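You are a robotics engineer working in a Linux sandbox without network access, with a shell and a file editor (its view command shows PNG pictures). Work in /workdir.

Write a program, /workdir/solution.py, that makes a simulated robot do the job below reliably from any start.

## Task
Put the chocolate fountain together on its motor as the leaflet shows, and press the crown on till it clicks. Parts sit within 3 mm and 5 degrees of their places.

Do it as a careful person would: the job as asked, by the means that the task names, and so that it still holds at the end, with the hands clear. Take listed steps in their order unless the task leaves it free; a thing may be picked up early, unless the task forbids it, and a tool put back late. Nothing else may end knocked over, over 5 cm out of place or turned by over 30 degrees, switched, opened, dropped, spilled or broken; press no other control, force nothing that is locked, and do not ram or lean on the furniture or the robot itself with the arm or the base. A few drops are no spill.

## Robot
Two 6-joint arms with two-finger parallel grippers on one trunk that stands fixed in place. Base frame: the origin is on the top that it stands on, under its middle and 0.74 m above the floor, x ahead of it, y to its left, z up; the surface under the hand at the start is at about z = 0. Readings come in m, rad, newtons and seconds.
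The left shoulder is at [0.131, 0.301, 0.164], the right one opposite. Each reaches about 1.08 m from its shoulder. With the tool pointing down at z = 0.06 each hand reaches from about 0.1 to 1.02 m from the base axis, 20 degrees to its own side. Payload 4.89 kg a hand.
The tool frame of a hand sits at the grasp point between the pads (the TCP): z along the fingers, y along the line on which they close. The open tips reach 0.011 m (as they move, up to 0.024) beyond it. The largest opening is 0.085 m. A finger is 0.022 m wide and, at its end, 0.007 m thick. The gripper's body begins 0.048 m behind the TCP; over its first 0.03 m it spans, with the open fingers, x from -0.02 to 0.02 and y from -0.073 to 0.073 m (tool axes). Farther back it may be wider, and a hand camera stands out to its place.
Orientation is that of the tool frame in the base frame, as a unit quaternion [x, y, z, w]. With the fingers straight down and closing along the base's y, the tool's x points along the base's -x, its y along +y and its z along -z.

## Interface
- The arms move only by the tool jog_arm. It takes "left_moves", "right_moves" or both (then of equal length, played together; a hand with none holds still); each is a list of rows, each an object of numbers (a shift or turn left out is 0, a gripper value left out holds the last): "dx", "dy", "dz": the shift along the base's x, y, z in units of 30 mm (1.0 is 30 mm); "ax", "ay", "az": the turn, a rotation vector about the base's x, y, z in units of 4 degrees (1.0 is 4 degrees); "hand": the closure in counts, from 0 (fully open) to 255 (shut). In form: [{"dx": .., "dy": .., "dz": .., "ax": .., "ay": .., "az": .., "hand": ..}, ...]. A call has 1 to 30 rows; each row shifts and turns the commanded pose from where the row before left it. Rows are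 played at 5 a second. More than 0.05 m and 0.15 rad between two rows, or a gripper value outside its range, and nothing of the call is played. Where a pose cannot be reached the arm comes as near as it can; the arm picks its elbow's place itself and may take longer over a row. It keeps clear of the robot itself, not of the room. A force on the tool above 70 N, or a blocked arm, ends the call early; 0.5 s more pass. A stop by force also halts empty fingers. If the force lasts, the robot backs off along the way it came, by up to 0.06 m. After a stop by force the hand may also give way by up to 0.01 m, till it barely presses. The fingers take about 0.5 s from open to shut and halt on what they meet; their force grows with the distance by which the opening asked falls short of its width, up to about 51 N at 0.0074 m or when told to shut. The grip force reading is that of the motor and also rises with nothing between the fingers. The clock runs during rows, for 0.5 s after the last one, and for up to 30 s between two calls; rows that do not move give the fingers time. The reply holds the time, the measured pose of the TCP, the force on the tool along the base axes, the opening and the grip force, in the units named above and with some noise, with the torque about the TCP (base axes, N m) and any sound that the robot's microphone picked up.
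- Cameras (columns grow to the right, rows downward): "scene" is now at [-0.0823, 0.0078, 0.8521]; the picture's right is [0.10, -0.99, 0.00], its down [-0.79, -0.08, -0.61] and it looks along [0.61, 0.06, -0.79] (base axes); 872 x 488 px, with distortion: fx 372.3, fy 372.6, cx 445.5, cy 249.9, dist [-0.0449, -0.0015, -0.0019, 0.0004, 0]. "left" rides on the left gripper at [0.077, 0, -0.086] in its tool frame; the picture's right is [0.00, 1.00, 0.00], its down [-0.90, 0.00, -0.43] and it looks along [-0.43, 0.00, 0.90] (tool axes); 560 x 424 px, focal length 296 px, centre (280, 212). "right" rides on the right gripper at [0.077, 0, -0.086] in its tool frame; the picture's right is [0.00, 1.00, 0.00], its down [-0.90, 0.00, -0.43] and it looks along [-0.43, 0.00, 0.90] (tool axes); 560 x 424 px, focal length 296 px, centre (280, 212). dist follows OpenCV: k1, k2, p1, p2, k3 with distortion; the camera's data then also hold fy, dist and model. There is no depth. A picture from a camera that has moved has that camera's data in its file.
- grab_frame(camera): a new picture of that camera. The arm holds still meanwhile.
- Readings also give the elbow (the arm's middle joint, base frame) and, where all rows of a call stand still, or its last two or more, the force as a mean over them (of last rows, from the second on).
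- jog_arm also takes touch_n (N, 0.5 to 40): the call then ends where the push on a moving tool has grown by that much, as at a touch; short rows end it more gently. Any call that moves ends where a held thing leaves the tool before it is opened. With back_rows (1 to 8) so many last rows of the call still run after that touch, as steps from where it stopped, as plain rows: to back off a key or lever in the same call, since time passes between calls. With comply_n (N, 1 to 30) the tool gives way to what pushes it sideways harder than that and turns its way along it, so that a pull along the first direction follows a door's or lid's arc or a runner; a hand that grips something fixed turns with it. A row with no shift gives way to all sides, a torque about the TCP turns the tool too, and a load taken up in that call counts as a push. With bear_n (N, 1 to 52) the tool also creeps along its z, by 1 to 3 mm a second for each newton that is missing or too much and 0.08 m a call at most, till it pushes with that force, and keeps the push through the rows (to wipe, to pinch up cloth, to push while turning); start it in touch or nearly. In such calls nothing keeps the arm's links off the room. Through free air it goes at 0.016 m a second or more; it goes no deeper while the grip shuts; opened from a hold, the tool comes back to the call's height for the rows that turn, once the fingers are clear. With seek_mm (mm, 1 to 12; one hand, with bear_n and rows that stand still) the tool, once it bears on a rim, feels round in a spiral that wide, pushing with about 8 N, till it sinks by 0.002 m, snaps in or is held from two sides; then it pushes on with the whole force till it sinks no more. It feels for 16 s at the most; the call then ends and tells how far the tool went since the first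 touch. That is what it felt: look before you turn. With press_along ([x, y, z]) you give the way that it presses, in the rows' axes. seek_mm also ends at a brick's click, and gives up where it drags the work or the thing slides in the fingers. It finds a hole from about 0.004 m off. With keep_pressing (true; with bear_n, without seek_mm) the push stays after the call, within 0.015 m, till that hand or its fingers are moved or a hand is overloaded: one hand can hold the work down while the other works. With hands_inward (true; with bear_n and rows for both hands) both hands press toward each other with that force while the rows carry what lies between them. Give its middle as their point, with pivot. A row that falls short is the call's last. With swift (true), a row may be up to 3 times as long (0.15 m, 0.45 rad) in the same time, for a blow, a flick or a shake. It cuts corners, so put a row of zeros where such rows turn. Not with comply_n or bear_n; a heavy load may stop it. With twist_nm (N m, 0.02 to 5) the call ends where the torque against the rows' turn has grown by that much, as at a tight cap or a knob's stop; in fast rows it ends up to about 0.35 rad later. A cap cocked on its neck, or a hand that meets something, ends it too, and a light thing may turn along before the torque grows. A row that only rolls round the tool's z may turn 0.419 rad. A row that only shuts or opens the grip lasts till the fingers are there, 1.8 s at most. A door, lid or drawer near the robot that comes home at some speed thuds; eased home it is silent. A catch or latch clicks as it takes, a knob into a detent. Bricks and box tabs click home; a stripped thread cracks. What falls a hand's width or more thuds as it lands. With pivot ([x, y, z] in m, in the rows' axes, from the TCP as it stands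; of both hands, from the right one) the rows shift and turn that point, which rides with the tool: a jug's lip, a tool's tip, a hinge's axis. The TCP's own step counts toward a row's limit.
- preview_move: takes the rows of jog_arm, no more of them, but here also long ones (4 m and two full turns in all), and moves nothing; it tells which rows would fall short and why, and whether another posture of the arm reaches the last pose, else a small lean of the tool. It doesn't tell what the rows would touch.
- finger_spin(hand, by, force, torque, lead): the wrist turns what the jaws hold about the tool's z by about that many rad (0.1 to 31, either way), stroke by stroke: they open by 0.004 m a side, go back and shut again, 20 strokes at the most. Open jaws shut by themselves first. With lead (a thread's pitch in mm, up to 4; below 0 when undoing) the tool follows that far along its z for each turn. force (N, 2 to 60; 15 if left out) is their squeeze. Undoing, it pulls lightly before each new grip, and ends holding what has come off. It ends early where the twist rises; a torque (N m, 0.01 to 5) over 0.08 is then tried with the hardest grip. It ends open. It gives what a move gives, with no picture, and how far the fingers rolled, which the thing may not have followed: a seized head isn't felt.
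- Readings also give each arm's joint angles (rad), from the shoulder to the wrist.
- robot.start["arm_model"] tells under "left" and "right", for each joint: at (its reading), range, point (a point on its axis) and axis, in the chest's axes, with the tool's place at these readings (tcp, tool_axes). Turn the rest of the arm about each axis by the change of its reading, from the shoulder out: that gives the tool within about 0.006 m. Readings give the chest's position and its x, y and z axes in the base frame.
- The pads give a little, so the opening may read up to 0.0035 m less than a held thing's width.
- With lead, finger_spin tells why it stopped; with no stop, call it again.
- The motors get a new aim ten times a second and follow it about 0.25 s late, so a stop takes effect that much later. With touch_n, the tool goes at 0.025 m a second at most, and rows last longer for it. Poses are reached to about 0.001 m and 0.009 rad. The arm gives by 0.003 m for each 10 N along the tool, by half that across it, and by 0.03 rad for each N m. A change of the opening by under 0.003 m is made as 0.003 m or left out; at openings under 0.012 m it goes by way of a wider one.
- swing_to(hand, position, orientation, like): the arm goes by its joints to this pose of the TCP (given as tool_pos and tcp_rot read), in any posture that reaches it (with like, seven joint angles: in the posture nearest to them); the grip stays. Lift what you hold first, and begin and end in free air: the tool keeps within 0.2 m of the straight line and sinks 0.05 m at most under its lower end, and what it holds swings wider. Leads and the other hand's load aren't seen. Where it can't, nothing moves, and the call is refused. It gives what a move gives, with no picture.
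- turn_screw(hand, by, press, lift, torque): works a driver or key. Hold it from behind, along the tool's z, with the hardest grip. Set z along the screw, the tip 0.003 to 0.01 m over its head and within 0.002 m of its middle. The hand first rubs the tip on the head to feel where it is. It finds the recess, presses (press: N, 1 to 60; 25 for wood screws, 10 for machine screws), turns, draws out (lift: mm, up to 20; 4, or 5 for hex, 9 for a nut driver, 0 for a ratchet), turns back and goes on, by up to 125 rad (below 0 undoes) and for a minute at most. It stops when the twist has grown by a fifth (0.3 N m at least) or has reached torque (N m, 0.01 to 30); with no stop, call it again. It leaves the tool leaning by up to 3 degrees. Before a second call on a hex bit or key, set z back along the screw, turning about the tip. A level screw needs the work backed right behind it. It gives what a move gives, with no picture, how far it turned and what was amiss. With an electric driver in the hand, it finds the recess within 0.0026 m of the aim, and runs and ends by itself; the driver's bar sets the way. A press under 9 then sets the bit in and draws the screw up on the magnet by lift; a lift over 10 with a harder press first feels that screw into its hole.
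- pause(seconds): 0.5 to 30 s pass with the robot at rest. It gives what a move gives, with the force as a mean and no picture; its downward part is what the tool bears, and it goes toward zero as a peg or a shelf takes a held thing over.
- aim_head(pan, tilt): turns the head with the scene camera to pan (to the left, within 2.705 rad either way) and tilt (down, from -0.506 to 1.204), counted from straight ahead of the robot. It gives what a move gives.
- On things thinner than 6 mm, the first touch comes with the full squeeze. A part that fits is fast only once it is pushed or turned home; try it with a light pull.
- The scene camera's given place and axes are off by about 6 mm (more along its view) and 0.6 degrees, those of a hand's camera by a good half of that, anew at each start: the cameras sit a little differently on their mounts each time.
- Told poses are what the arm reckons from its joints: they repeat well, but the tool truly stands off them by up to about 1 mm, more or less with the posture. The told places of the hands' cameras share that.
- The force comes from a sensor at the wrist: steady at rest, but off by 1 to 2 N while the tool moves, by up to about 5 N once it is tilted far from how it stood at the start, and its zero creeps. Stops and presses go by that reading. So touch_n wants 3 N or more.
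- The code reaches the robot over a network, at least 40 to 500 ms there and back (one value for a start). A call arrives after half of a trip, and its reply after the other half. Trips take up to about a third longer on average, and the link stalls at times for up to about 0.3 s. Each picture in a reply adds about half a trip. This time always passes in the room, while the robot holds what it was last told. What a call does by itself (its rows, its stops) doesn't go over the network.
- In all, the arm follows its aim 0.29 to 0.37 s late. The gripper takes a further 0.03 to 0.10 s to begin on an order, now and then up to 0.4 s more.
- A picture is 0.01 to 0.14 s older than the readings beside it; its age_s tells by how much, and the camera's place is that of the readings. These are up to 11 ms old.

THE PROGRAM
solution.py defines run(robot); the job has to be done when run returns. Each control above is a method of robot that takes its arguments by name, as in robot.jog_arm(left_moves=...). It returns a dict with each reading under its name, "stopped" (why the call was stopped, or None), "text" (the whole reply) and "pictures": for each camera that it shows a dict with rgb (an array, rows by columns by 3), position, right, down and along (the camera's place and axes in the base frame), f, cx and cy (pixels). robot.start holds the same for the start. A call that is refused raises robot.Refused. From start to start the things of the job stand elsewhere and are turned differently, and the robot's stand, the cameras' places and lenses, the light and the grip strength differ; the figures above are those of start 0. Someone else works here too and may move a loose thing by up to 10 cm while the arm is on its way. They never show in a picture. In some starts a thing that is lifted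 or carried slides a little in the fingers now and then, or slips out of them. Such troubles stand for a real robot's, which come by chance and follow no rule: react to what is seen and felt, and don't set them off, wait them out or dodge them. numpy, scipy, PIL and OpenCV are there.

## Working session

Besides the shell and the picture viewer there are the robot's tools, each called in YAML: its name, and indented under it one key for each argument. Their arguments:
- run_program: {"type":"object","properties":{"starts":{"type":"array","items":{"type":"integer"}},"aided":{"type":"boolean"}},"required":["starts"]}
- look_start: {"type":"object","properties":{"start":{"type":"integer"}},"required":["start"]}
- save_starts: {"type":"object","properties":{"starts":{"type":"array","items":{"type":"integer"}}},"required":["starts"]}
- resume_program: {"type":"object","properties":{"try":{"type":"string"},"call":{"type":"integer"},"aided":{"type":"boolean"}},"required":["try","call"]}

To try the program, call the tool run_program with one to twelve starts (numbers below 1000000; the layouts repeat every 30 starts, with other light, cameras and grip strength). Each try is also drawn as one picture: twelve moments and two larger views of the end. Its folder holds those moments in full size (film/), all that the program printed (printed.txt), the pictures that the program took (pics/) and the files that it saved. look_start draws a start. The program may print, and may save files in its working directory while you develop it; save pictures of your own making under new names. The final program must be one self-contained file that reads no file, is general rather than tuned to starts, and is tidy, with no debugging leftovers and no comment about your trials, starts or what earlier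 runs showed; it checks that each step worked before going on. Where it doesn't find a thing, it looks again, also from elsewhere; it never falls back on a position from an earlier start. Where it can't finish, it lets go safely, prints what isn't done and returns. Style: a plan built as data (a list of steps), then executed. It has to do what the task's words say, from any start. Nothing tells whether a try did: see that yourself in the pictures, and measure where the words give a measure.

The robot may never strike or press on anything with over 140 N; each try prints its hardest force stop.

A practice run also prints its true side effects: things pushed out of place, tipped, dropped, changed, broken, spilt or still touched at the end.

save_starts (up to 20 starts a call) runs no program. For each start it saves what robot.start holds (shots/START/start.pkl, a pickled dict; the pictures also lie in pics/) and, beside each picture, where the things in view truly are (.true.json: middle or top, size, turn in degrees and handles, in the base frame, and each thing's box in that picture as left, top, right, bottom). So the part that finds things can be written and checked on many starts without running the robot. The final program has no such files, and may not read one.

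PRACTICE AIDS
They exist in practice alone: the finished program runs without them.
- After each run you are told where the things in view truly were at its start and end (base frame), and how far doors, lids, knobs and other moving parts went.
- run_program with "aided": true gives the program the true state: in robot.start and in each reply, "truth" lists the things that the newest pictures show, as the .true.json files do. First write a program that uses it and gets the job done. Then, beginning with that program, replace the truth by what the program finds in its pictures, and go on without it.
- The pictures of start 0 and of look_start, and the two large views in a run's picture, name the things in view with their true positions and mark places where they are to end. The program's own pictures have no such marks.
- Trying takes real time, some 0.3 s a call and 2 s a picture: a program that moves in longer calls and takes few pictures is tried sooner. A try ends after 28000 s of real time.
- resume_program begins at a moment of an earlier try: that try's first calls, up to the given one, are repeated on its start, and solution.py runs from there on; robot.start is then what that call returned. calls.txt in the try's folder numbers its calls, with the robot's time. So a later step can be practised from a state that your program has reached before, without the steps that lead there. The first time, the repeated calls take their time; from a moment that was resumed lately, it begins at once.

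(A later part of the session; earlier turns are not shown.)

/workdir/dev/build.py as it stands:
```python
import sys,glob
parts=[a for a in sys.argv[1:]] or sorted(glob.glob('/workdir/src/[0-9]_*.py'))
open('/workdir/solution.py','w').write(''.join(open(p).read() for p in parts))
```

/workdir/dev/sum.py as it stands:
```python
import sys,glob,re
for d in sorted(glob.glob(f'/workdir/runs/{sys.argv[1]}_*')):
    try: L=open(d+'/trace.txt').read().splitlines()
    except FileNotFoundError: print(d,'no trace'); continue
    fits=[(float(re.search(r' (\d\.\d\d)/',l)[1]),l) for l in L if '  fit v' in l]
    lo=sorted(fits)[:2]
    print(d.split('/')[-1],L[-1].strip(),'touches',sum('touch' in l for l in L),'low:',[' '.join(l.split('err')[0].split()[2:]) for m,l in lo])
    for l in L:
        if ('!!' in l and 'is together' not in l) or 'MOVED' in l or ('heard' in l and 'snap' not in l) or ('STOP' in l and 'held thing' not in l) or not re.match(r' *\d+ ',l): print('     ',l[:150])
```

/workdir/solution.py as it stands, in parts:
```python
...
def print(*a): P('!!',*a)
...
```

run_program:
  starts: [109,110,114,116,117,118,119,120,121,122,123,124]
  aided: true

```text
start 109: the program ran to its end; ended at 413 s after 251 calls; force stops 0; side effects: none; picture: runs/022_start109/film.png
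truly, at the start (base frame, m): fountain motor middle [0.56, 0.01, 0.042], turned -100.0 degrees; fountain basin middle [0.438, -0.249, 0.028], turned 90.0 degrees; fountain tower middle [0.584, -0.219, 0.083], turned -105.0 degrees; fountain auger middle [0.579, -0.358, 0.097], turned 90.0 degrees; large fountain tier middle [0.458, 0.42, 0.026], turned -72.0 degrees; medium fountain tier middle [0.592, 0.207, 0.026], turned -103.0 degrees; small fountain tier middle [0.387, -0.003, 0.026], turned -96.0 degrees; fountain crown middle [0.625, 0.364, 0.022], turned -44.0 degrees; fountain leaflet middle [0.178, -0.115, 0.133], turned 89.0 degrees; grey prep board middle [0.491, 0.001, 0.004], turned 90.0 degrees; auger stand middle [0.579, -0.358, 0.026], turned 90.0 degrees
truly, at the end (base frame, m): fountain motor middle [0.56, 0.01, 0.042], turned -100.0 degrees; fountain basin middle [0.56, 0.009, 0.084], turned 111.0 degrees; fountain tower middle [0.56, 0.009, 0.153], turned -94.0 degrees; fountain auger middle [0.561, 0.009, 0.163], turned 107.0 degrees; large fountain tier middle [0.561, 0.009, 0.133], turned -132.0 degrees; medium fountain tier middle [0.56, 0.009, 0.163], turned -113.0 degrees; small fountain tier middle [0.561, 0.009, 0.191], turned -127.0 degrees; fountain crown middle [0.56, 0.009, 0.23], turned -84.0 degrees

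start 110: the program ran to its end; ended at 523 s after 265 calls; force stops 0; side effects: none; picture: runs/022_start110/film.png
truly, at the start (base frame, m): fountain motor middle [0.472, 0.025, 0.042], turned 87.0 degrees; fountain basin middle [0.471, -0.175, 0.028], turned 91.0 degrees; fountain tower middle [0.69, -0.128, 0.083], turned 96.0 degrees; fountain auger middle [0.613, -0.282, 0.097], turned 91.0 degrees; large fountain tier middle [0.501, 0.448, 0.026], turned 25.0 degrees; medium fountain tier middle [0.654, 0.11, 0.026], turned -64.0 degrees; small fountain tier middle [0.413, 0.271, 0.026], turned -16.0 degrees; fountain crown middle [0.632, 0.433, 0.022], turned 86.0 degrees; fountain leaflet middle [0.22, 0.028, 0.133], turned 93.0 degrees; grey prep board middle [0.521, 0.076, 0.004], turned 91.0 degrees; auger stand middle [0.613, -0.282, 0.026], turned 91.0 degrees
truly, at the end (base frame, m): fountain motor middle [0.472, 0.025, 0.042], turned 87.0 degrees; fountain basin middle [0.472, 0.026, 0.084], turned 111.0 degrees; fountain tower middle [0.472, 0.027, 0.153], turned 116.0 degrees; fountain auger middle [0.473, 0.028, 0.163], turned 122.0 degrees; large fountain tier middle [0.473, 0.026, 0.133], turned -116.0 degrees; medium fountain tier middle [0.473, 0.027, 0.163], turned -85.0 degrees; small fountain tier middle [0.472, 0.026, 0.191], turned 4.0 degrees; fountain crown middle [0.472, 0.027, 0.23], turned -35.0 degrees

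start 114: the program ran to its end; ended at 525 s after 275 calls; force stops 0; side effects: none; picture: runs/022_start114/film.png
truly, at the start (base frame, m): fountain motor middle [0.616, -0.096, 0.042], turned 2.0 degrees; fountain basin middle [0.471, -0.321, 0.028], turned -171.0 degrees; fountain tower middle [0.651, -0.329, 0.083], turned 148.0 degrees; fountain auger middle [0.616, -0.478, 0.097], turned 89.0 degrees; large fountain tier middle [0.489, 0.285, 0.026], turned 117.0 degrees; medium fountain tier middle [0.658, 0.063, 0.026], turned -74.0 degrees; small fountain tier middle [0.425, -0.116, 0.026], turned 165.0 degrees; fountain crown middle [0.652, 0.266, 0.022], turned 132.0 degrees; auger stand middle [0.616, -0.478, 0.026], turned 89.0 degrees; grey prep board middle [0.535, -0.118, 0.004], turned 89.0 degrees
truly, at the end (base frame, m): fountain motor middle [0.616, -0.096, 0.042], turned 2.0 degrees; fountain basin middle [0.617, -0.097, 0.084], turned -151.0 degrees; fountain tower middle [0.617, -0.097, 0.153], turned 168.0 degrees; fountain auger middle [0.617, -0.098, 0.163], turned 126.0 degrees; large fountain tier middle [0.617, -0.097, 0.133], turned 77.0 degrees; medium fountain tier middle [0.617, -0.097, 0.163], turned -84.0 degrees; small fountain tier middle [0.617, -0.096, 0.191], turned 175.0 degrees; fountain crown middle [0.617, -0.097, 0.23], turned 112.0 degrees; fountain leaflet middle [0.212, -0.132, 0.133], turned 96.0 degrees; grey prep board middle [0.535, -0.118, 0.004], turned 89.0 degrees; auger stand middle [0.616, -0.478, 0.026], turned 89.0 degrees

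start 116: the program ran to its end; ended at 465 s after 279 calls; force stops 0; side effects: none; picture: runs/022_start116/film.png
truly, at the start (base frame, m): fountain motor middle [0.404, 0.03, 0.042], turned -64.0 degrees; fountain basin middle [0.538, -0.109, 0.028], turned -46.0 degrees; fountain tower middle [0.541, 0.077, 0.083], turned 135.0 degrees; fountain auger middle [0.694, -0.171, 0.097], turned 135.0 degrees; large fountain tier middle [0.148, 0.278, 0.026], turned -74.0 degrees; medium fountain tier middle [0.326, 0.226, 0.026], turned -123.0 degrees; small fountain tier middle [0.159, 0.028, 0.026], turned 69.0 degrees; fountain crown middle [0.231, 0.119, 0.022], turned 39.0 degrees; auger stand middle [0.694, -0.171, 0.026], turned 135.0 degrees; grey prep board middle [0.38, 0.024, 0.004], turned 135.0 degrees; fountain leaflet middle [0.272, -0.338, 0.133], turned 137.0 degrees
truly, at the end (base frame, m): fountain motor middle [0.404, 0.03, 0.042], turned -64.0 degrees; fountain basin middle [0.404, 0.03, 0.084], turned -47.0 degrees; fountain tower middle [0.404, 0.029, 0.153], turned 124.0 degrees; fountain auger middle [0.404, 0.029, 0.163], turned 131.0 degrees; large fountain tier middle [0.404, 0.03, 0.133], turned -79.0 degrees; medium fountain tier middle [0.404, 0.029, 0.163], turned -152.0 degrees; small fountain tier middle [0.404, 0.029, 0.191], turned 78.0 degrees; fountain crown middle [0.404, 0.029, 0.23], turned 20.0 degrees; fountain leaflet middle [0.272, -0.338, 0.133], turned 137.0 degrees; grey prep board middle [0.38, 0.024, 0.004], turned 135.0 degrees

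start 117: the program ran to its end; ended at 453 s after 245 calls; force stops 0; side effects: none; picture: runs/022_start117/film.png
truly, at the start (base frame, m): fountain motor middle [0.529, 0.023, 0.042], turned 1.0 degrees; fountain basin middle [0.474, -0.258, 0.028], turned 90.0 degrees; fountain tower middle [0.6, -0.261, 0.083], turned 113.0 degrees; fountain auger middle [0.614, -0.367, 0.097], turned 90.0 degrees; large fountain tier middle [0.473, 0.368, 0.026], turned -118.0 degrees; medium fountain tier middle [0.604, 0.183, 0.026], turned 90.0 degrees; small fountain tier middle [0.365, 0.133, 0.026], turned -148.0 degrees; fountain crown middle [0.656, 0.315, 0.022], turned -101.0 degrees; grey prep board middle [0.529, -0.008, 0.004], turned 90.0 degrees; auger stand middle [0.614, -0.367, 0.026], turned 90.0 degrees; fountain leaflet middle [0.178, -0.064, 0.133], turned 86.0 degrees
truly, at the end (base frame, m): fountain motor middle [0.529, 0.023, 0.042], turned 1.0 degrees; fountain basin middle [0.529, 0.024, 0.084], turned 110.0 degrees; fountain tower middle [0.529, 0.024, 0.153], turned 122.0 degrees; fountain auger middle [0.531, 0.023, 0.163], turned 112.0 degrees; large fountain tier middle [0.53, 0.023, 0.133], turned -168.0 degrees; medium fountain tier middle [0.53, 0.024, 0.163], turned 90.0 degrees; small fountain tier middle [0.53, 0.024, 0.191], turned -158.0 degrees; fountain crown middle [0.529, 0.024, 0.23], turned -131.0 degrees

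start 118: the program ran to its end; ended at 447 s after 254 calls; force stops 0; side effects: none; picture: runs/022_start118/film.png
truly, at the start (base frame, m): fountain motor middle [0.599, 0.1, 0.042], turned 128.0 degrees; fountain basin middle [0.486, -0.125, 0.028], turned -92.0 degrees; fountain tower middle [0.52, -0.266, 0.083], turned 132.0 degrees; fountain auger middle [0.611, -0.271, 0.097], turned 89.0 degrees; large fountain tier middle [0.533, 0.461, 0.026], turned 174.0 degrees; medium fountain tier middle [0.636, 0.287, 0.026], turned 8.0 degrees; small fountain tier middle [0.425, 0.162, 0.026], turned 91.0 degrees; fountain crown middle [0.661, 0.484, 0.022], turned -20.0 degrees; fountain leaflet middle [0.192, -0.124, 0.133], turned 84.0 degrees; grey prep board middle [0.532, 0.09, 0.004], turned 89.0 degrees; auger stand middle [0.611, -0.271, 0.026], turned 89.0 degrees
truly, at the end (base frame, m): fountain motor middle [0.599, 0.1, 0.042], turned 128.0 degrees; fountain basin middle [0.6, 0.1, 0.084], turned -75.0 degrees; fountain tower middle [0.601, 0.1, 0.153], turned 154.0 degrees; fountain auger middle [0.601, 0.099, 0.163], turned 109.0 degrees; large fountain tier middle [0.601, 0.101, 0.133], turned 103.0 degrees; medium fountain tier middle [0.601, 0.1, 0.163], turned -10.0 degrees; small fountain tier middle [0.6, 0.101, 0.191], turned 89.0 degrees; fountain crown middle [0.601, 0.1, 0.23], turned -60.0 degrees

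start 119: the program ran to its end; ended at 437 s after 273 calls; force stops 0; side effects: none; picture: runs/022_start119/film.png
truly, at the start (base frame, m): fountain motor middle [0.631, 0.089, 0.042], turned 25.0 degrees; fountain basin middle [0.483, -0.167, 0.028], turned 91.0 degrees; fountain tower middle [0.639, -0.155, 0.083], turned -130.0 degrees; fountain auger middle [0.625, -0.274, 0.097], turned 91.0 degrees; large fountain tier middle [0.631, 0.469, 0.026], turned 150.0 degrees; medium fountain tier middle [0.606, 0.275, 0.026], turned 91.0 degrees; small fountain tier middle [0.356, 0.216, 0.025], turned -104.0 degrees; fountain crown middle [0.494, 0.245, 0.022], turned -35.0 degrees; fountain leaflet middle [0.205, -0.102, 0.133], turned 98.0 degrees; auger stand middle [0.625, -0.274, 0.026], turned 91.0 degrees; grey prep board middle [0.534, 0.084, 0.004], turned 91.0 degrees
truly, at the end (base frame, m): fountain motor middle [0.631, 0.089, 0.042], turned 25.0 degrees; fountain basin middle [0.631, 0.09, 0.084], turned 111.0 degrees; fountain tower middle [0.632, 0.09, 0.153], turned -109.0 degrees; fountain auger middle [0.632, 0.091, 0.163], turned 123.0 degrees; large fountain tier middle [0.632, 0.09, 0.133], turned 110.0 degrees; medium fountain tier middle [0.632, 0.09, 0.163], turned 71.0 degrees; small fountain tier middle [0.632, 0.09, 0.191], turned -116.0 degrees; fountain crown middle [0.632, 0.09, 0.23], turned -45.0 degrees; auger stand middle [0.625, -0.274, 0.026], turned 91.0 degrees

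start 120: the program ran to its end; ended at 407 s after 256 calls; force stops 0; side effects: none; picture: runs/022_start120/film.png
truly, at the start (base frame, m): fountain motor middle [0.5, 0.07, 0.042], turned 90.0 degrees; fountain basin middle [0.486, -0.18, 0.028], turned 90.0 degrees; fountain tower middle [0.659, 0.033, 0.083], turned 93.0 degrees; fountain auger middle [0.626, -0.29, 0.097], turned 90.0 degrees; large fountain tier middle [0.511, 0.43, 0.026], turned 73.0 degrees; medium fountain tier middle [0.649, 0.21, 0.026], turned 168.0 degrees; small fountain tier middle [0.402, 0.212, 0.026], turned 66.0 degrees; fountain crown middle [0.687, 0.423, 0.022], turned -119.0 degrees; grey prep board middle [0.54, 0.07, 0.004], turned 90.0 degrees; auger stand middle [0.626, -0.29, 0.026], turned 90.0 degrees; fountain leaflet middle [0.229, -0.094, 0.133], turned 90.0 degrees
truly, at the end (base frame, m): fountain motor middle [0.5, 0.07, 0.042], turned 90.0 degrees; fountain basin middle [0.501, 0.071, 0.084], turned 110.0 degrees; fountain tower middle [0.502, 0.071, 0.153], turned 93.0 degrees; fountain auger middle [0.502, 0.072, 0.163], turned 131.0 degrees; large fountain tier middle [0.502, 0.071, 0.133], turned 23.0 degrees; medium fountain tier middle [0.502, 0.071, 0.163], turned 157.0 degrees; small fountain tier middle [0.502, 0.071, 0.191], turned 46.0 degrees; fountain crown middle [0.502, 0.071, 0.23], turned -158.0 degrees; fountain leaflet middle [0.229, -0.094, 0.133], turned 90.0 degrees; auger stand middle [0.626, -0.29, 0.026], turned 90.0 degrees

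start 121: the program ran to its end; ended at 458 s after 243 calls; force stops 0; side effects: none; picture: runs/022_start121/film.png
truly, at the start (base frame, m): fountain motor middle [0.493, -0.041, 0.042], turned 91.0 degrees; fountain basin middle [0.481, -0.291, 0.028], turned 91.0 degrees; fountain tower middle [0.651, -0.214, 0.083], turned 117.0 degrees; fountain auger middle [0.622, -0.4, 0.097], turned 91.0 degrees; large fountain tier middle [0.49, 0.361, 0.026], turned -82.0 degrees; medium fountain tier middle [0.662, -0.002, 0.026], turned -57.0 degrees; small fountain tier middle [0.42, 0.097, 0.026], turned -137.0 degrees; fountain crown middle [0.695, 0.199, 0.022], turned -83.0 degrees; auger stand middle [0.622, -0.4, 0.026], turned 91.0 degrees; grey prep board middle [0.533, -0.041, 0.004], turned 91.0 degrees; fountain leaflet middle [0.213, -0.161, 0.133], turned 92.0 degrees
truly, at the end (base frame, m): fountain motor middle [0.493, -0.041, 0.042], turned 91.0 degrees; fountain basin middle [0.494, -0.041, 0.084], turned 121.0 degrees; fountain tower middle [0.494, -0.041, 0.153], turned 134.0 degrees; fountain auger middle [0.495, -0.041, 0.163], turned 132.0 degrees; large fountain tier middle [0.495, -0.041, 0.133], turned -133.0 degrees; medium fountain tier middle [0.494, -0.041, 0.163], turned -63.0 degrees; small fountain tier middle [0.495, -0.041, 0.191], turned -157.0 degrees; fountain crown middle [0.494, -0.041, 0.23], turned -113.0 degrees; fountain leaflet middle [0.213, -0.161, 0.133], turned 92.0 degrees

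start 122: the program ran to its end; ended at 456 s after 249 calls; force stops 0; side effects: none; picture: runs/022_start122/film.png
truly, at the start (base frame, m): fountain motor middle [0.543, 0.039, 0.042], turned 14.0 degrees; fountain basin middle [0.472, -0.215, 0.028], turned 89.0 degrees; fountain tower middle [0.674, -0.077, 0.083], turned -79.0 degrees; fountain auger middle [0.61, -0.328, 0.097], turned 89.0 degrees; large fountain tier middle [0.478, 0.401, 0.026], turned -136.0 degrees; medium fountain tier middle [0.656, 0.253, 0.026], turned 162.0 degrees; small fountain tier middle [0.376, 0.241, 0.026], turned -81.0 degrees; fountain crown middle [0.701, 0.389, 0.022], turned 134.0 degrees; grey prep board middle [0.532, 0.034, 0.004], turned 89.0 degrees; fountain leaflet middle [0.219, -0.095, 0.133], turned 89.0 degrees; auger stand middle [0.61, -0.328, 0.026], turned 89.0 degrees
truly, at the end (base frame, m): fountain motor middle [0.544, 0.039, 0.042], turned 14.0 degrees; fountain basin middle [0.544, 0.04, 0.084], turned 109.0 degrees; fountain tower middle [0.544, 0.04, 0.153], turned -69.0 degrees; fountain auger middle [0.544, 0.04, 0.163], turned 129.0 degrees; large fountain tier middle [0.544, 0.039, 0.133], turned 174.0 degrees; medium fountain tier middle [0.543, 0.04, 0.163], turned 162.0 degrees; small fountain tier middle [0.543, 0.039, 0.191], turned -108.0 degrees; fountain crown middle [0.544, 0.04, 0.23], turned 104.0 degrees; fountain leaflet middle [0.219, -0.095, 0.133], turned 89.0 degrees

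start 123: the program ran to its end; ended at 478 s after 255 calls; force stops 0; side effects: none; picture: runs/022_start123/film.png
truly, at the start (base frame, m): fountain motor middle [0.477, -0.022, 0.042], turned 147.0 degrees; fountain basin middle [0.47, -0.241, 0.028], turned -4.0 degrees; fountain tower middle [0.635, 0.05, 0.083], turned 147.0 degrees; fountain auger middle [0.625, -0.36, 0.097], turned 90.0 degrees; large fountain tier middle [0.617, 0.421, 0.026], turned -179.0 degrees; medium fountain tier middle [0.659, 0.187, 0.026], turned -154.0 degrees; small fountain tier middle [0.458, 0.254, 0.026], turned 118.0 degrees; fountain crown middle [0.475, 0.372, 0.022], turned 150.0 degrees; grey prep board middle [0.54, 0.0, 0.004], turned 90.0 degrees
truly, at the end (base frame, m): fountain motor middle [0.477, -0.022, 0.042], turned 147.0 degrees; fountain basin middle [0.476, -0.022, 0.084], turned 5.0 degrees; fountain tower middle [0.476, -0.021, 0.153], turned 137.0 degrees; fountain auger middle [0.477, -0.022, 0.163], turned 99.0 degrees; large fountain tier middle [0.476, -0.022, 0.133], turned 131.0 degrees; medium fountain tier middle [0.476, -0.021, 0.163], turned -174.0 degrees; small fountain tier middle [0.476, -0.022, 0.191], turned 128.0 degrees; fountain crown middle [0.476, -0.021, 0.23], turned 100.0 degrees

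start 124: the program ran to its end; ended at 436 s after 261 calls; force stops 0; side effects: none; picture: runs/022_start124/film.png
truly, at the start (base frame, m): fountain motor middle [0.575, 0.028, 0.042], turned 86.0 degrees; fountain basin middle [0.481, -0.21, 0.028], turned 89.0 degrees; fountain tower middle [0.701, 0.077, 0.083], turned -51.0 degrees; fountain auger middle [0.62, -0.321, 0.097], turned 89.0 degrees; large fountain tier middle [0.483, 0.37, 0.026], turned 89.0 degrees; medium fountain tier middle [0.643, 0.248, 0.026], turned -68.0 degrees; small fountain tier middle [0.421, 0.188, 0.026], turned 114.0 degrees; fountain crown middle [0.584, 0.384, 0.022], turned 3.0 degrees; grey prep board middle [0.539, 0.039, 0.004], turned 89.0 degrees; auger stand middle [0.62, -0.321, 0.026], turned 89.0 degrees; fountain leaflet middle [0.229, -0.117, 0.133], turned 90.0 degrees
truly, at the end (base frame, m): fountain motor middle [0.575, 0.028, 0.042], turned 86.0 degrees; fountain basin middle [0.575, 0.028, 0.084], turned 101.0 degrees; fountain tower middle [0.575, 0.028, 0.153], turned -62.0 degrees; fountain auger middle [0.576, 0.028, 0.163], turned 118.0 degrees; large fountain tier middle [0.575, 0.028, 0.133], turned 39.0 degrees; medium fountain tier middle [0.576, 0.029, 0.163], turned -88.0 degrees; small fountain tier middle [0.576, 0.028, 0.191], turned 95.0 degrees; fountain crown middle [0.575, 0.028, 0.23], turned -38.0 degrees; auger stand middle [0.62, -0.321, 0.026], turned 89.0 degrees; fountain leaflet middle [0.229, -0.117, 0.133], turned 90.0 degrees
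```

```bash
cd /workdir; python dev/sum.py 022 | cut -c1-170; grep -c "is together" runs/022_*/trace.txt | tr '\n' ' '
```

```text
022_start109 413 END cpu 72 73 pictures touches 8 low: ['v26 auger 0.50/260', 'v28 auger 0.50/382']
022_start110 523 END cpu 110 73 pictures touches 8 low: ['v0 auger 0.45/365', 'v26 auger 0.46/266']
022_start114 524 END cpu 77 80 pictures touches 8 low: ['v63 crown 0.12/351', 'v0 auger 0.44/511']
        412   MOVED fountain crown [0.652, 0.266, 0.022] [0.591, 0.22, 0.022] 0
        412 !! Trouble in the step 'put the crown on the tower': the crown is not where it was
022_start116 464 END cpu 83 82 pictures touches 9 low: ['v0 auger 0.43/580', 'v0 large tier 0.48/196']
        131 !! Trouble in the step 'put the tower on the basin': the tower slipped out of the fingers
022_start117 452 END cpu 72 73 pictures touches 8 low: ['v11 motor 0.46/145', 'v0 auger 0.49/295']
022_start118 447 END cpu 71 73 pictures touches 8 low: ['v0 auger 0.45/135', 'v29 auger 0.45/422']
022_start119 437 END cpu 77 79 pictures touches 8 low: ['v53 small tier 0.13/256', 'v26 auger 0.39/270']
        292   MOVED small fountain tier [0.356, 0.216, 0.025] [0.286, 0.253, 0.018] 0
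        292 !! Trouble in the step 'put the small tier on the tower': the small tier is not where it was
022_start120 407 END cpu 70 73 pictures touches 8 low: ['v0 auger 0.44/292', 'v29 auger 0.46/407']
022_start121 458 END cpu 71 73 pictures touches 8 low: ['v0 auger 0.43/416', 'v29 auger 0.50/457']
022_start122 455 END cpu 70 73 pictures touches 8 low: ['v0 auger 0.42/317', 'v29 auger 0.47/406']
022_start123 477 END cpu 77 73 pictures touches 8 low: ['v0 large tier 0.45/960', 'v0 auger 0.48/212']
022_start124 436 END cpu 73 80 pictures touches 8 low: ['v9 basin 0.18/861', 'v33 auger 0.42/262']
         67   MOVED fountain basin [0.481, -0.21, 0.028] [0.447, -0.164, 0.028] 0
         67 !! Trouble in the step 'put the basin on the motor': the basin is not where it was
runs/022_start109/trace.txt:1 runs/022_start110/trace.txt:1 runs/022_start114/trace.txt:1 runs/022_start116/trace.txt:1 runs/022_start117/trace.txt:1 runs/022_start118/trace.txt:1 runs/022_start119/trace.txt:1 runs/022_start120/trace.txt:1 runs/022_start121/trace.txt:1 runs/022_start122/trace.txt:1 runs/022_start123/trace.txt:1 runs/022_start124/trace.txt:1 
```

```bash
cd /workdir && python dev/build.py && wc -l solution.py && python -c "import ast;ast.parse(open('solution.py').read());print('ok')" && grep -n -i -E "trace|inject|truth|open\(|debug|trial|start [0-9]|run 0" solution.py | head -20; ls src dev
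```

```text
1558 solution.py
ok
472:        """Corner poses of a short and roomy way to the goal, or None; the ways are bred by trial.
960:        match, thing.foot, thing.axes, spreads = max(tried, key=lambda trial: trial[0], default=(0, None, None, None))
1030:        _, part.foot, part.axes, spreads = max(tried, key=lambda trial: trial[0])
dev:
base.py
build.py
cal0.pkl
feas.py
fit0.py
fit1.py
g.py
g2.py
inject.py
job_aided.py
kin.py
ksim.py
lay.py
ld.py
lf.py
probe1.py
prof.py
show.py
slips.py
stats.py
sum.py
t1.py
t10.py
t11.py
t12.py
t13.py
t14.py
t15.py
t16.py
t17.py
t18.py
t19.py
t2.py
t20.py
t21.py
t22.py
t23.py
t24.py
t25.py
t26.py
t3.py
t4.py
t5.py
t6.py
t7.py
t8.py
t9.py
trace.py
v10.py
vc.py

src:
1_shapes.py
2_arms.py
3_sight.py
4_cell.py
5_handling.py
6_job.py
```

```bash
cd /workdir && sed -n 1,520p solution.py
```

```text
"""Put a chocolate fountain together on its motor and press the crown on.

The parts are solids of revolution. They are found and followed by fitting their outlines to the
edges in the pictures, and every move is checked against a model of the arms and the things around.
Lengths are in metres and angles in radians unless a name or a comment says otherwise.
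"""
from contextlib import suppress
from copy import copy
from dataclasses import dataclass

import cv2
import numpy as np
from scipy.spatial.transform import Rotation

MM = 0.001
DEG = np.pi / 180
SIDES = ("left", "right")
UP = np.array([0.0, 0.0, 1.0])
BOARD = 0.008  # the thickness of the board that the parts stand on
SURE = 0.45  # the match with the pictures, from 0 to 1, above which a thing counts as found
STILL_THERE = 0.32  # the match above which it counts as seen where it was expected


class Trouble(Exception):
    """Something did not work as planned."""


# ---------------------------------------------------------------------------------------------
# The things

OUTLINES = {  # (radius, height) in mm: outward along the foot, up the outside, down the inside
    "motor": [(0, 0), (68, 0), (60, 53), (57, 56), (57, 60), (53, 64), (49, 64), (45.5, 60), (45.5, 56),
              (4, 56), (4, 67), (0, 68)],
    "basin": [(4.8, 0), (44.5, 0), (44.5, 8), (84, 37), (84, 40), (81, 40), (42, 14), (26.5, 14),
              (26.5, 36), (24, 36), (22, 34), (22, 14), (4.8, 14)],
    "tower": [(11, 0), (21.5, 0), (21.5, 54), (19, 54), (19, 84), (16.5, 84), (16.5, 113), (14, 113),
              (14, 148.5), (13, 150), (11, 150)],
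    "auger": [(0, 0), (6.4, 0), (6.4, 5), (4.6, 6), (4.6, 150), (6.4, 151), (6.4, 170), (0, 170)],
    "large tier": [(59, 0), (62, 0), (47, 12), (24, 21), (24, 36), (19.5, 36), (19.5, 18)],
    "medium tier": [(48, 0), (51, 0), (39, 12), (21.5, 21), (21.5, 36), (17, 36), (17, 18)],
    "small tier": [(38, 0), (41, 0), (31.5, 12), (19, 21), (19, 36), (14.5, 36), (14.5, 18)],
    "crown": [(16.5, 0), (18.5, 0), (19, 16), (24, 28), (21, 28), (15, 16), (11, 16), (11, 12), (14.5, 12),
              (14.5, 2)],
    "stand": [(0, 0), (36, 0), (36, 36), (12.3, 36), (10.7, 34), (10.7, 4), (0, 4)],
}


def unit(v):
    return v / (np.linalg.norm(v, axis=-1, keepdims=True) + 1e-12)


def dot(a, b):
    return np.sum(a * b, axis=-1)


def turn(vector):
    """The rotation matrices of an array of rotation vectors."""
    vector = np.asarray(vector, float)
    return Rotation.from_rotvec(vector.reshape(-1, 3)).as_matrix().reshape(vector.shape + (3,))


def turn_between(a, b):
    """The shortest rotation that takes the direction a to the direction b."""
    normal = np.cross(a, b)
    return turn(unit(normal) * np.arctan2(np.linalg.norm(normal), a @ b))


def around(radius, height, angle):
    return np.stack(np.broadcast_arrays(radius * np.cos(angle), radius * np.sin(angle), height), -1)


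def polygon_gap(points, corners):
    """Distance of points in a plane from a convex, counter-clockwise polygon; below 0 inside it."""
    sides = np.roll(corners, -1, 0) - corners
    x, y = (points[..., i, None] - corners[:, i] for i in (0, 1))
    along = np.clip((x * sides[:, 0] + y * sides[:, 1]) / dot(sides, sides), 0, 1)
    gap = np.sqrt(((x - along * sides[:, 0]) ** 2 + (y - along * sides[:, 1]) ** 2).min(-1))
    return np.where((sides[:, 0] * y - sides[:, 1] * x > 0).all(-1), -gap, gap)


def behind_balls(points, eye, centres, radii, skip=0.0):
    """Which points are hidden from the eye by one of the balls that lie farther off than skip."""
    rays = unit(points - eye)
    along = rays @ (centres - eye).T
    aside = dot(centres - eye, centres - eye) - along ** 2
    return ((aside < radii ** 2) & (along > 0) & (along < dot(points - eye, rays)[:, None] - skip)).any(1)


def behind_block(points, eye, normals, offsets):
    """Which points are hidden from the eye by the convex block where normals . x <= offsets."""
    outside, rate = points @ normals.T - offsets, unit(eye - points) @ normals.T + 1e-9
    reach = -outside / rate
    enter, leave = np.where(rate < 0, reach, 0).max(1), np.where(rate > 0, reach, 9).min(1)
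    return leave > enter.clip(MM)


class Thing:
    """Something with a known shape and a believed place: the middle of its foot, and its axes."""

    blur = 0.8  # how many pixels its edges may be off while it is searched for
    spins = [0]  # the turns about its axis, in degrees, at which a guess for it is tried

    def __init__(self, name):
        self.name, self.foot, self.axes = name, None, np.eye(3)
        self.first_foot, self.last_place, self.least = None, None, STILL_THERE

    @property
    def axis(self):
        return self.axes[:, 2]

    def point(self, height):
        return self.foot + height * self.axis

    def local(self, points):
        return (points - self.foot) @ self.axes

    def at(self, foot, axes):
        """The same thing, imagined at another place."""
        twin = copy(self)
        twin.foot, twin.axes = foot, axes
        return twin

    def over(self, spot, axes, height):
        """The same thing, imagined with its middle over a spot and its foot at this height."""
        return self.at(np.append(spot[:2] - self.height / 2 * axes[:2, 2], height), axes)

    def edges(self, eye, spacing):
        """Points on the edges that the eye would see, and their tangents."""
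        points, tangents = self.local_edges(self.local(eye), spacing)
        points = self.foot + points @ self.axes.T
        seen = ~self.hides(points, eye)
        return points[seen], tangents[seen] @ self.axes.T


class Part(Thing):
    """A solid of revolution."""

    def __init__(self, name):
        super().__init__(name)
        self.outline = np.array(OUTLINES[name]) * MM
        self.height = self.outline[:, 1].max()
        self.radius = self.outline[:, 0].max()
        self.sides = np.roll(self.outline, -1, 0) - self.outline
        self.normals = unit(self.sides[:, ::-1] * [1, -1])
        rising = self.normals[:, 0] > 0.999
        self.ledges = np.roll(rising, 1) & np.roll(rising, -1) & (np.linalg.norm(self.sides, axis=1) < 3 * MM)
        radii, heights = (self.outline + np.linspace(0.05, 0.95, 10)[:, None, None] * self.sides).T
        self.balance = np.average(heights, weights=radii ** 2 * self.sides[:, 1:])  # the centre of mass's height
        section = np.vstack([self.outline, self.outline * [-1, 1]])
        self.hull = section[cv2.convexHull(np.float32(section / MM), returnPoints=False)[:, 0]]

    def gap(self, points):
        local = self.local(points)
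        return polygon_gap(np.stack([np.hypot(local[..., 0], local[..., 1]), local[..., 2]], -1), self.hull)

    def skin(self, foot, axes):
        """Points all over the outside, were the part at this place."""
        rings = []
        for a, b in zip(self.hull, np.roll(self.hull, -1, 0)):
            for radius, height in np.linspace(a, b, int(np.linalg.norm(b - a) / 0.03) + 1, endpoint=False):
                if radius >= 0:
                    rings.append(around(radius, height, np.linspace(0, 2 * np.pi, int(radius / 0.004) + 4)))
        return foot + np.vstack(rings) @ axes.T

    def span(self):
        """The heights of the part's lowest and highest points."""
        heights = self.foot[2] + self.hull @ (np.hypot(*self.axis[:2]), self.axis[2])
        return heights.min(), heights.max()

    def local_edges(self, eye, spacing):
        counts = np.ceil(2 * np.pi * self.outline[:, 0] / spacing).astype(int)
        if unit(eye - self.height / 2 * UP)[2] < 0.3:
            counts[self.ledges | np.roll(self.ledges, 1)] = 0  # a narrow ledge shows only from above
        angles = 2 * np.pi * np.concatenate([np.arange(count) / max(count, 1) for count in counts])
        points = [around(*np.repeat(self.outline, counts, 0).T, angles)]
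        tangents = [around(1, 0, angles + np.pi / 2)]
        for (radius, height), side, (outward, upward) in zip(self.outline, self.sides, self.normals):
            count = int(np.linalg.norm(side) / spacing)
            if count and radius and outward > 0.1:
                cosine = (radius - upward * (eye[2] - height) / outward) / (np.hypot(*eye[:2]) + 1e-9)
                if abs(cosine) < 1:
                    share = (np.arange(count) + 0.5) / count
                    for angle in np.arctan2(eye[1], eye[0]) + np.arccos(cosine) * np.array([1, -1]):
                        points.append(around(radius + share * side[0], height + share * side[1], angle))
                        tangents.append(np.tile(around(*unit(side), angle), (count, 1)))
        return np.vstack(points), np.vstack(tangents)

    def hides(self, points, eye):
        """Which points the part hides from the eye: each ray is cut with each cone of the outline."""
        start, ray = self.local(points)[:, None], (unit(eye - points) @ self.axes)[:, None]
        outward, upward = self.normals.T
        level = dot(self.normals, self.outline) - upward * start[..., 2]
        a = outward ** 2 * dot(ray[..., :2], ray[..., :2]) - (upward * ray[..., 2]) ** 2 + 1e-15
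        b = outward ** 2 * dot(start[..., :2], ray[..., :2]) + level * upward * ray[..., 2]
        c = outward ** 2 * dot(start[..., :2], start[..., :2]) - level ** 2
        reach = (np.array([1, -1])[:, None, None] * np.sqrt((b * b - a * c).clip(0)) - b) / a
        x, y, z = (start[..., i] + reach * ray[..., i] for i in range(3))
        radial, axial = np.hypot(x, y) - self.outline[:, 0], z - self.outline[:, 1]
        share = (radial * self.sides[:, 0] + axial * self.sides[:, 1]) / dot(self.sides, self.sides)
        on_cone = (np.abs(radial * outward + axial * upward) < 1e-6) & (share >= 0) & (share <= 1)
        return (on_cone & (reach > 0.7 * MM)).any((0, 2))


class Auger(Part):
    """A shaft with a round flight wound about it."""

    spins = range(0, 360, 30)

    def __init__(self, name):
        super().__init__(name)
        self.radius = 9 * MM
        self.hull = np.array([(9, 0), (9, 170), (-9, 170), (-9, 0)]) * MM

    @staticmethod
    def flight(spacing):
        turns = np.arange(0, 8, spacing / 0.048)
        return (around(7 * MM, (10 + 16.2 * turns) * MM, 2 * np.pi * turns),
                unit(around(7, 16.2 / (2 * np.pi), 2 * np.pi * (turns + 0.25))))

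    def local_edges(self, eye, spacing):
        points, tangents = super().local_edges(eye, spacing)
        middle, along = self.flight(spacing)
        aside = 2.3 * MM * unit(np.cross(along, eye - middle))
        return np.vstack([points, middle + aside, middle - aside]), np.vstack([tangents, along, along])

    def hides(self, points, eye):
        flight = behind_balls(self.local(points), self.local(eye), self.flight(2 * MM)[0], 2.1 * MM, 2.5 * MM)
        return flight | super().hides(points, eye)


class Leaflet(Thing):
    """The standing leaflet, a leaning sheet whose printed face looks along its x."""

    height, radius, blur, spins = 0.265, 0.24, 2.0, range(-3, 4)
    PRISMS = [(np.array([(0.0965, 0), (-0.058, 0.265), (0.094, 0)]), 0.21),  # the sheet: section, half length
              (np.array([(0.094, 0), (-0.045, 0.24), (-0.09, 0)]), 0.128)]  # the props behind it

    def gap(self, points):
        local, gaps = self.local(points), []
        for section, half in self.PRISMS:
            across, beyond = polygon_gap(local[..., ::2], section), np.abs(local[..., 1]) - half
            gaps.append(np.where((across > 0) & (beyond > 0), np.hypot(across, beyond), np.maximum(across, beyond)))
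        return np.min(gaps, 0)

    def local_edges(self, eye, spacing):
        half = np.array([0, 0.21, 0])
        front, top, back = np.array([(0.0965, 0, 0.0013), (-0.059, 0, 0.266), (-0.0965, 0, 0.0013)])
        lines = [(middle - half, middle + half) for middle in (front, top, back)]
        lines += [(front + end, far + end) for far in (top, back) for end in (half, -half)]
        points = [np.linspace(a, b, int(np.linalg.norm(b - a) / spacing) + 2)[1:-1] for a, b in lines]
        return np.vstack(points), np.repeat([unit(b - a) for a, b in lines], [len(p) for p in points], 0)

    def hides(self, points, eye):
        hidden = np.zeros(len(points), bool)
        for section, half in self.PRISMS:
            normals = unit((np.roll(section, -1, 0) - section)[:, ::-1] * [1, -1])
            hidden |= behind_block(self.local(points), self.local(eye),
                                   np.vstack([np.insert(normals, 1, 0, 1), [(0, 1, 0), (0, -1, 0)]]),
                                   np.append(dot(normals, section), [half, half]))
        return hidden


# ---------------------------------------------------------------------------------------------
# The arms. A pose is (x, y, z, heading, lean, pitch): with the last three at 0 the fingers point
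# down and the hand's camera looks ahead; a pitch above 0 brings the camera over the fingers.

DOWN = np.diag([-1.0, 1.0, -1.0])
OPEN = 0.0853
PAD = 0.008  # how far behind the finger tips a part is gripped
CAMERA = np.array([0.077, 0.0, -0.086])
HEADINGS = np.arange(-180, 180, 10) * DEG
SHOULDER = np.array([0.06, -0.42, 0.164])  # of the right arm; the left one is its mirror image
SHOULDER_BALLS, INNER_BALLS, LINK_BALLS = slice(13), slice(32), slice(3, 48)
OUTER_BALLS, HAND_BALLS, FINGER_BALLS = slice(46, None), slice(48, None), slice(48, 56)


def pose_axes(pose):
    return turn(pose[..., 3, None] * UP) @ turn(pose[..., [4, 5, 5]] * [1, 1, 0]) @ DOWN


def make_pose(position, axes):
    spin = (axes @ DOWN).reshape(-1, 3, 3)
    heading = np.arctan2(spin[:, 1, 0] - spin[:, 0, 1], spin[:, 0, 0] + spin[:, 1, 1])
    swing = Rotation.from_matrix(turn(-heading[:, None] * UP) @ spin).as_rotvec()[:, :2]
    angles = np.column_stack([heading, swing]).reshape(axes.shape[:-1])
    return np.concatenate(np.broadcast_arrays(position, angles), -1)


def pitched(headings, pitch):
    """Tool axes for each of the headings."""
    return turn(np.asarray(headings)[..., None] * UP) @ turn([0, pitch, 0]) @ DOWN


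def shifted(pose, shift):
    return np.concatenate([pose[..., :3] + shift, pose[..., 3:]], -1)


def backed_off(pose, distance):
    return shifted(pose, -distance * pose_axes(pose)[..., 2])


def finger_tip(width):
    """How far the finger tips reach beyond the TCP at this opening."""
    return np.sqrt(0.0571 ** 2 - (width / 2 - 0.0049) ** 2) - 0.0325


def hand_balls(width):
    """Balls (x, y, z, radius) that cover the gripper and its camera, in the tool frame."""
    y, tip = width / 2, finger_tip(width)
    half = np.array([(0.006, y + 0.004, tip - 0.005, 0.006), (-0.006, y + 0.004, tip - 0.005, 0.006),
                     (0, y + 0.006, tip - 0.022, 0.013), (0, y + 0.012, tip - 0.042, 0.016),
                     (0, y / 2 + 0.03, -0.055, 0.022), (0, 0.022, -0.075, 0.028)])
    body = [(0, 0, -0.11, 0.04), (0.082, 0, -0.097, 0.021), (0.058, 0, -0.115, 0.018), (-0.04, 0, -0.1, 0.023)]
    return np.vstack([np.stack([half, half * [1, -1, 1, 1]], 1).reshape(-1, 4), body])


def arm_model(side, position, axes):
    """The joint angles for a tool pose, and balls (centres, radii) that cover the arm's links."""
    mirror = np.array([1, -1 if side == "left" else 1, 1])
    x, z = axes[..., 0] * mirror, axes[..., 2] * mirror
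    hand = position * mirror - 0.242 * z - SHOULDER
    pan = np.arctan2(hand[..., 1], hand[..., 0]) - np.arcsin(0.134 / np.hypot(hand[..., 0], hand[..., 1]).clip(0.134))
    ahead = around(1, 0, pan)
    inward = np.cross(UP, ahead)
    link = unit(np.cross(z, inward))
    wrist = hand - 0.1 * link - 0.134 * inward
    bend = np.arccos(np.clip((dot(wrist, wrist) - 0.425 ** 2 - 0.392 ** 2) / (2 * 0.425 * 0.392), -1, 1))
    lift = np.arctan2(dot(wrist, ahead), wrist[..., 2]) - np.arctan2(0.392 * np.sin(bend), 0.425 + 0.392 * np.cos(bend))
    elbow = 0.425 * (ahead * np.sin(lift)[..., None] + UP * np.cos(lift)[..., None])
    joints = np.stack([pan, lift, bend, lift + bend + np.pi / 2 - np.arctan2(dot(link, ahead), link[..., 2]),
                       np.arccos(np.clip(dot(z, inward), -1, 1)),
                       np.arctan2(-dot(x, np.cross(z, link)), -dot(x, link))], -1)
    links = [(0 * ahead - 0.14 * UP, 0 * ahead - 0.04 * UP, 0.08, 3), (0 * ahead, 0.13 * inward, 0.064, 5),
             (0.138 * inward, elbow + 0.138 * inward, 0.057, 12),
             (elbow + 0.15 * inward, elbow + 0.02 * inward, 0.064, 4), (elbow, wrist, 0.048, 11),
             (wrist - 0.01 * inward, wrist + 0.15 * inward, 0.048, 5),
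             (hand - 0.1 * link, hand + 0.015 * link, 0.048, 4), (hand - 0.02 * z, hand + 0.1 * z, 0.044, 4)]
    centres = np.concatenate([np.linspace(start, end, count, axis=-2) for start, end, _, count in links], -2)
    radii = np.concatenate([np.full(count, radius) for _, _, radius, count in links])
    return joints, (centres + SHOULDER) * mirror, radii


def ball_gap(centres, radii, other_centres, other_radii):
    squares = (dot(centres, centres)[..., None] + dot(other_centres, other_centres)[..., None, :]
               - 2 * centres @ np.swapaxes(other_centres, -1, -2))
    return (np.sqrt(squares.clip(0)) - radii[:, None] - other_radii).min((-1, -2))


def path_between(start, end, step, angle=0.12):
    """Closely spaced poses along a straight piece, with both its ends."""
    count = max(np.linalg.norm((end - start)[:3]) / step, np.linalg.norm((end - start)[3:]) / angle, 1)
    return np.linspace(start, end, int(np.ceil(count - 1e-6)) + 1)


def way_lengths(way):
    """How far each corner lies along a way, with turns counted as short shifts."""
    return np.append(0, np.cumsum(np.linalg.norm(np.diff(way, axis=0) * [1, 1, 1, 0.1, 0.1, 0.1], axis=1)))


@dataclass
class Hold:
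    """How a part lies in a hand: its foot and axes in the tool frame, and the opening that it takes."""
    foot: np.ndarray
    axes: np.ndarray
    width: float

    def poses(self, foot, axes):
        """The poses, from all round the part's axis, that go with this place of the part."""
        tool = axes @ turn(HEADINGS[:, None] * UP) @ self.axes.T
        return make_pose(foot - tool @ self.foot, tool)

    def nearest(self, foot, axis, pose):
        """The pose that goes with this foot and axis of the part and is turned least from the given one."""
        tool = pose_axes(pose)
        tool = turn_between(tool @ self.axes[:, 2], axis) @ tool
        return make_pose(foot - tool @ self.foot, tool)


class Arm:
    """One arm: its readings, what it holds, and moves that keep clear of everything known."""

    def __init__(self, cell, side):
        self.cell, self.side, self.outward = cell, side, 1 if side == "left" else -1
        self.load = self.hold = None
        self.snags = []  # poses that did not work out in the present step
        self.daring = 0  # the share of its margin to the leaflet that the shoulder gives up in that step

    def reading(self, name):
        return np.array(self.cell.state[f"{self.side}_{name}"])

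    @property
    def other(self):
        return self.cell.arms[1 - SIDES.index(self.side)]

    @property
    def position(self):
        return self.reading("tool_pos")

    @property
    def axes(self):
        return Rotation.from_quat(self.reading("tcp_rot")).as_matrix()

    @property
    def pose(self):
        return make_pose(self.position, self.axes)

    @property
    def width(self):
        return float(self.reading("gripper_width"))

    def attach(self, part, width):
        """From now on the part rides with the hand, placed as it is believed to be now."""
        self.load, self.hold = part, Hold((part.foot - self.position) @ self.axes, self.axes.T @ part.axes, width)

    def carry_load(self):
        if self.load:
            self.load.foot, self.load.axes = self.position + self.axes @ self.hold.foot, self.axes @ self.hold.axes

    def balls(self, poses, width=None, cargo=None):
        """Joint angles, and the balls of the links, the hand and its cargo of points, at these poses."""
        axes = pose_axes(poses)
        joints, centres, radii = arm_model(self.side, poses[..., :3], axes)
        hand = hand_balls(self.width if width is None else width)
        if cargo is not None:
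            hand = np.vstack([hand, np.column_stack([cargo, np.full(len(cargo), 0.004)])])
        hand_centres = poses[..., None, :3] + hand[:, :3] @ np.swapaxes(axes, -1, -2)
        return joints, np.concatenate([centres, hand_centres], -2), np.concatenate([radii, hand[:, 3]])

    def cargo(self):
        return self.load.skin(self.hold.foot, self.hold.axes) if self.load else None

    def shoulder_room(self, pan):
        """The room that the leaflet leaves the shoulder's flat cap on its way to these angles."""
        if self.cell.leaflet.foot is None:
            return 0.02 - np.abs(pan - self.reading("joint angles")[0])
        pans = np.linspace(-1.6, 1.6, 129)
        rim = around(0.052, 0.19, np.arange(8) * np.pi / 4)[:, [0, 2, 1]] @ np.swapaxes(turn(pans[:, None] * UP), 1, 2)
        gaps = self.cell.leaflet.gap((SHOULDER + rim) * [1, -self.outward, 1]).min(-1) - 0.03 * (1 - self.daring)
        now = np.abs(pans - self.reading("joint angles")[0]).argmin()
        worst = np.concatenate([np.minimum.accumulate(gaps[now::-1])[:0:-1], np.minimum.accumulate(gaps[now:])])
        return np.interp(pan, pans, np.where(worst < gaps[now], worst, gaps))

    def room(self, poses, width=None, cargo=None, touching=(), alone=False):
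        """The room to spare at each pose, below 0 if too tight or out of reach; fingers may be touching things."""
        joints, centres, radii = self.balls(poses, width, cargo)
        pan, _, bend, _, flex, roll = np.moveaxis(joints, -1, 0)
        heights = centres[..., 2] - radii
        floor = np.clip(min([thing.span()[0] for thing in touching], default=BOARD), 0, BOARD)
        spare = [0.1 * (bend - 0.3), 0.1 * (2.7 - bend), 0.1 * (1.25 - np.abs(flex - np.pi / 2)),
                 0.2 * (2.95 - np.abs(roll)), 0.2 * (1.6 - np.abs(pan)), self.shoulder_room(pan),
                 heights[..., LINK_BALLS].min(-1) - 0.025, 4 * (heights[..., HAND_BALLS].min(-1) - floor),
                 np.hypot(centres[..., 0] + 0.05, centres[..., 1]).min(-1) - 0.17,
                 ball_gap(centres[..., OUTER_BALLS, :], radii[OUTER_BALLS],
                          centres[..., INNER_BALLS, :], radii[INNER_BALLS]) - 0.02]
        for thing in self.cell.obstacles():
            if thing is not self.load:
                near = np.linalg.norm(centres - thing.foot, axis=-1) < np.hypot(thing.radius, thing.height) + 0.12
                gaps = np.full(near.shape, 0.2)
                gaps[near] = thing.gap(centres[near])
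                gaps -= radii
                gaps[..., SHOULDER_BALLS] += 0.008 * self.daring
                if thing in touching:
                    spare.append(4 * np.delete(gaps, FINGER_BALLS, -1).min(-1))
                else:
                    spare.append(gaps.min(-1) - 0.008)
        if not alone:
            other_balls = self.other.balls(self.other.pose, cargo=self.other.cargo())[1:]
            spare.append(ball_gap(centres, radii, *other_balls) - 0.04)
        return np.min(spare, 0)

    def route(self, goal):
        """Corner poses of a short and roomy way to the goal, or None; the ways are bred by trial.

        A load is kept low while it is far out on the table, where a fall could take it over the edge.
        """
        start, cargo = self.pose, self.cargo()
        ends = [goal + [0, 0, 0, 2 * np.pi * turns, 0, 0] for turns in (0, -1, 1)]
        goal = min(ends, key=lambda end: np.abs(np.diff(self.balls(np.linspace(start, end, 40))[0][:, 5])).sum())
        ends = np.array([start, goal])
        at_ends = self.room(ends, cargo=cargo)
        if at_ends[1] < -0.008:
            return None

        def judge(way):
            lengths = way_lengths(way)
            marks = np.linspace(0, lengths[-1], int(lengths[-1] / 0.018) + 2)
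            path = np.column_stack([np.interp(marks, lengths, values) for values in way.T])
            possible = (at_ends - 0.002 + 0.1 * np.linalg.norm(path[:, None, :3] - ends[:, :3], axis=-1)).min(1)
            room, jump = self.room(path, cargo=cargo), np.abs(np.diff(self.balls(path)[0], axis=0)).max() > 0.6
            lack = (possible.clip(None, 0.014) - room).clip(0)
            free = not jump and np.all(room >= possible.clip(None, -0.003))
            cost = lengths[-1] + 60 * lack.max() + 90 * lack.mean() + 4 * jump + 3 * (not free)
            if self.load:
                outward = np.linalg.norm(path[:, :2] - self.cell.homes().mean(0)[:2], axis=1)
                cost += 100 * lengths[-1] * np.mean((path[:, 2] - ends[:, 2].min()).clip(0) * outward)
            return cost, lack.max(), free, way

        ways = [np.array([start, shifted(start, UP * max(height - start[2], 0)),
                          shifted(goal, UP * max(height - goal[2], 0)), goal])
                for height in min(start[2], goal[2]) + np.arange(0, 0.4, 0.04)]
        for middle in np.linspace(start, goal, 8)[1:-1]:
            ways.append(np.array([start, *(shifted(middle, UP * (end[2] - middle[2])) for end in ends), goal]))
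        random, judged = np.random.default_rng(0), [judge(ends)]
        for generation in range(40):
            _, lack, free, way = judged[0]
            if free and lack < 0.0002 * generation + 1e-6 and generation != 1 and (generation > 6 or not self.load):
                break
            judged = sorted(judged + [judge(way) for way in ways], key=lambda verdict: verdict[0])[:5]
            parents = [verdict[3] for verdict in judged if len(verdict[3]) == 4] + [np.linspace(start, goal, 4)]
            ways = [parents[number % len(parents)].copy() for number in range(30)]
            spreads = [0.1, 0.1, 0.08, 0.4] + [0.25 * (not free)] * 2
            for way in ways:
                way[1:3] += random.normal(size=(2, 6)) * spreads * random.choice([0.15, 0.5, 1.2], (2, 1))
        return judged[0][3] if judged[0][2] else None

    def jog(self, rows, **options):
        """Play rows; tells whether they ended early. A hard stop or a lost load is trouble."""
        stopped = self.cell.note(self.cell.robot.jog_arm(**{f"{self.side}_moves": rows}, **options))["stopped"]
        if self.dropped():
            raise Trouble(f"the {self.load.name} slipped out of the fingers")
```

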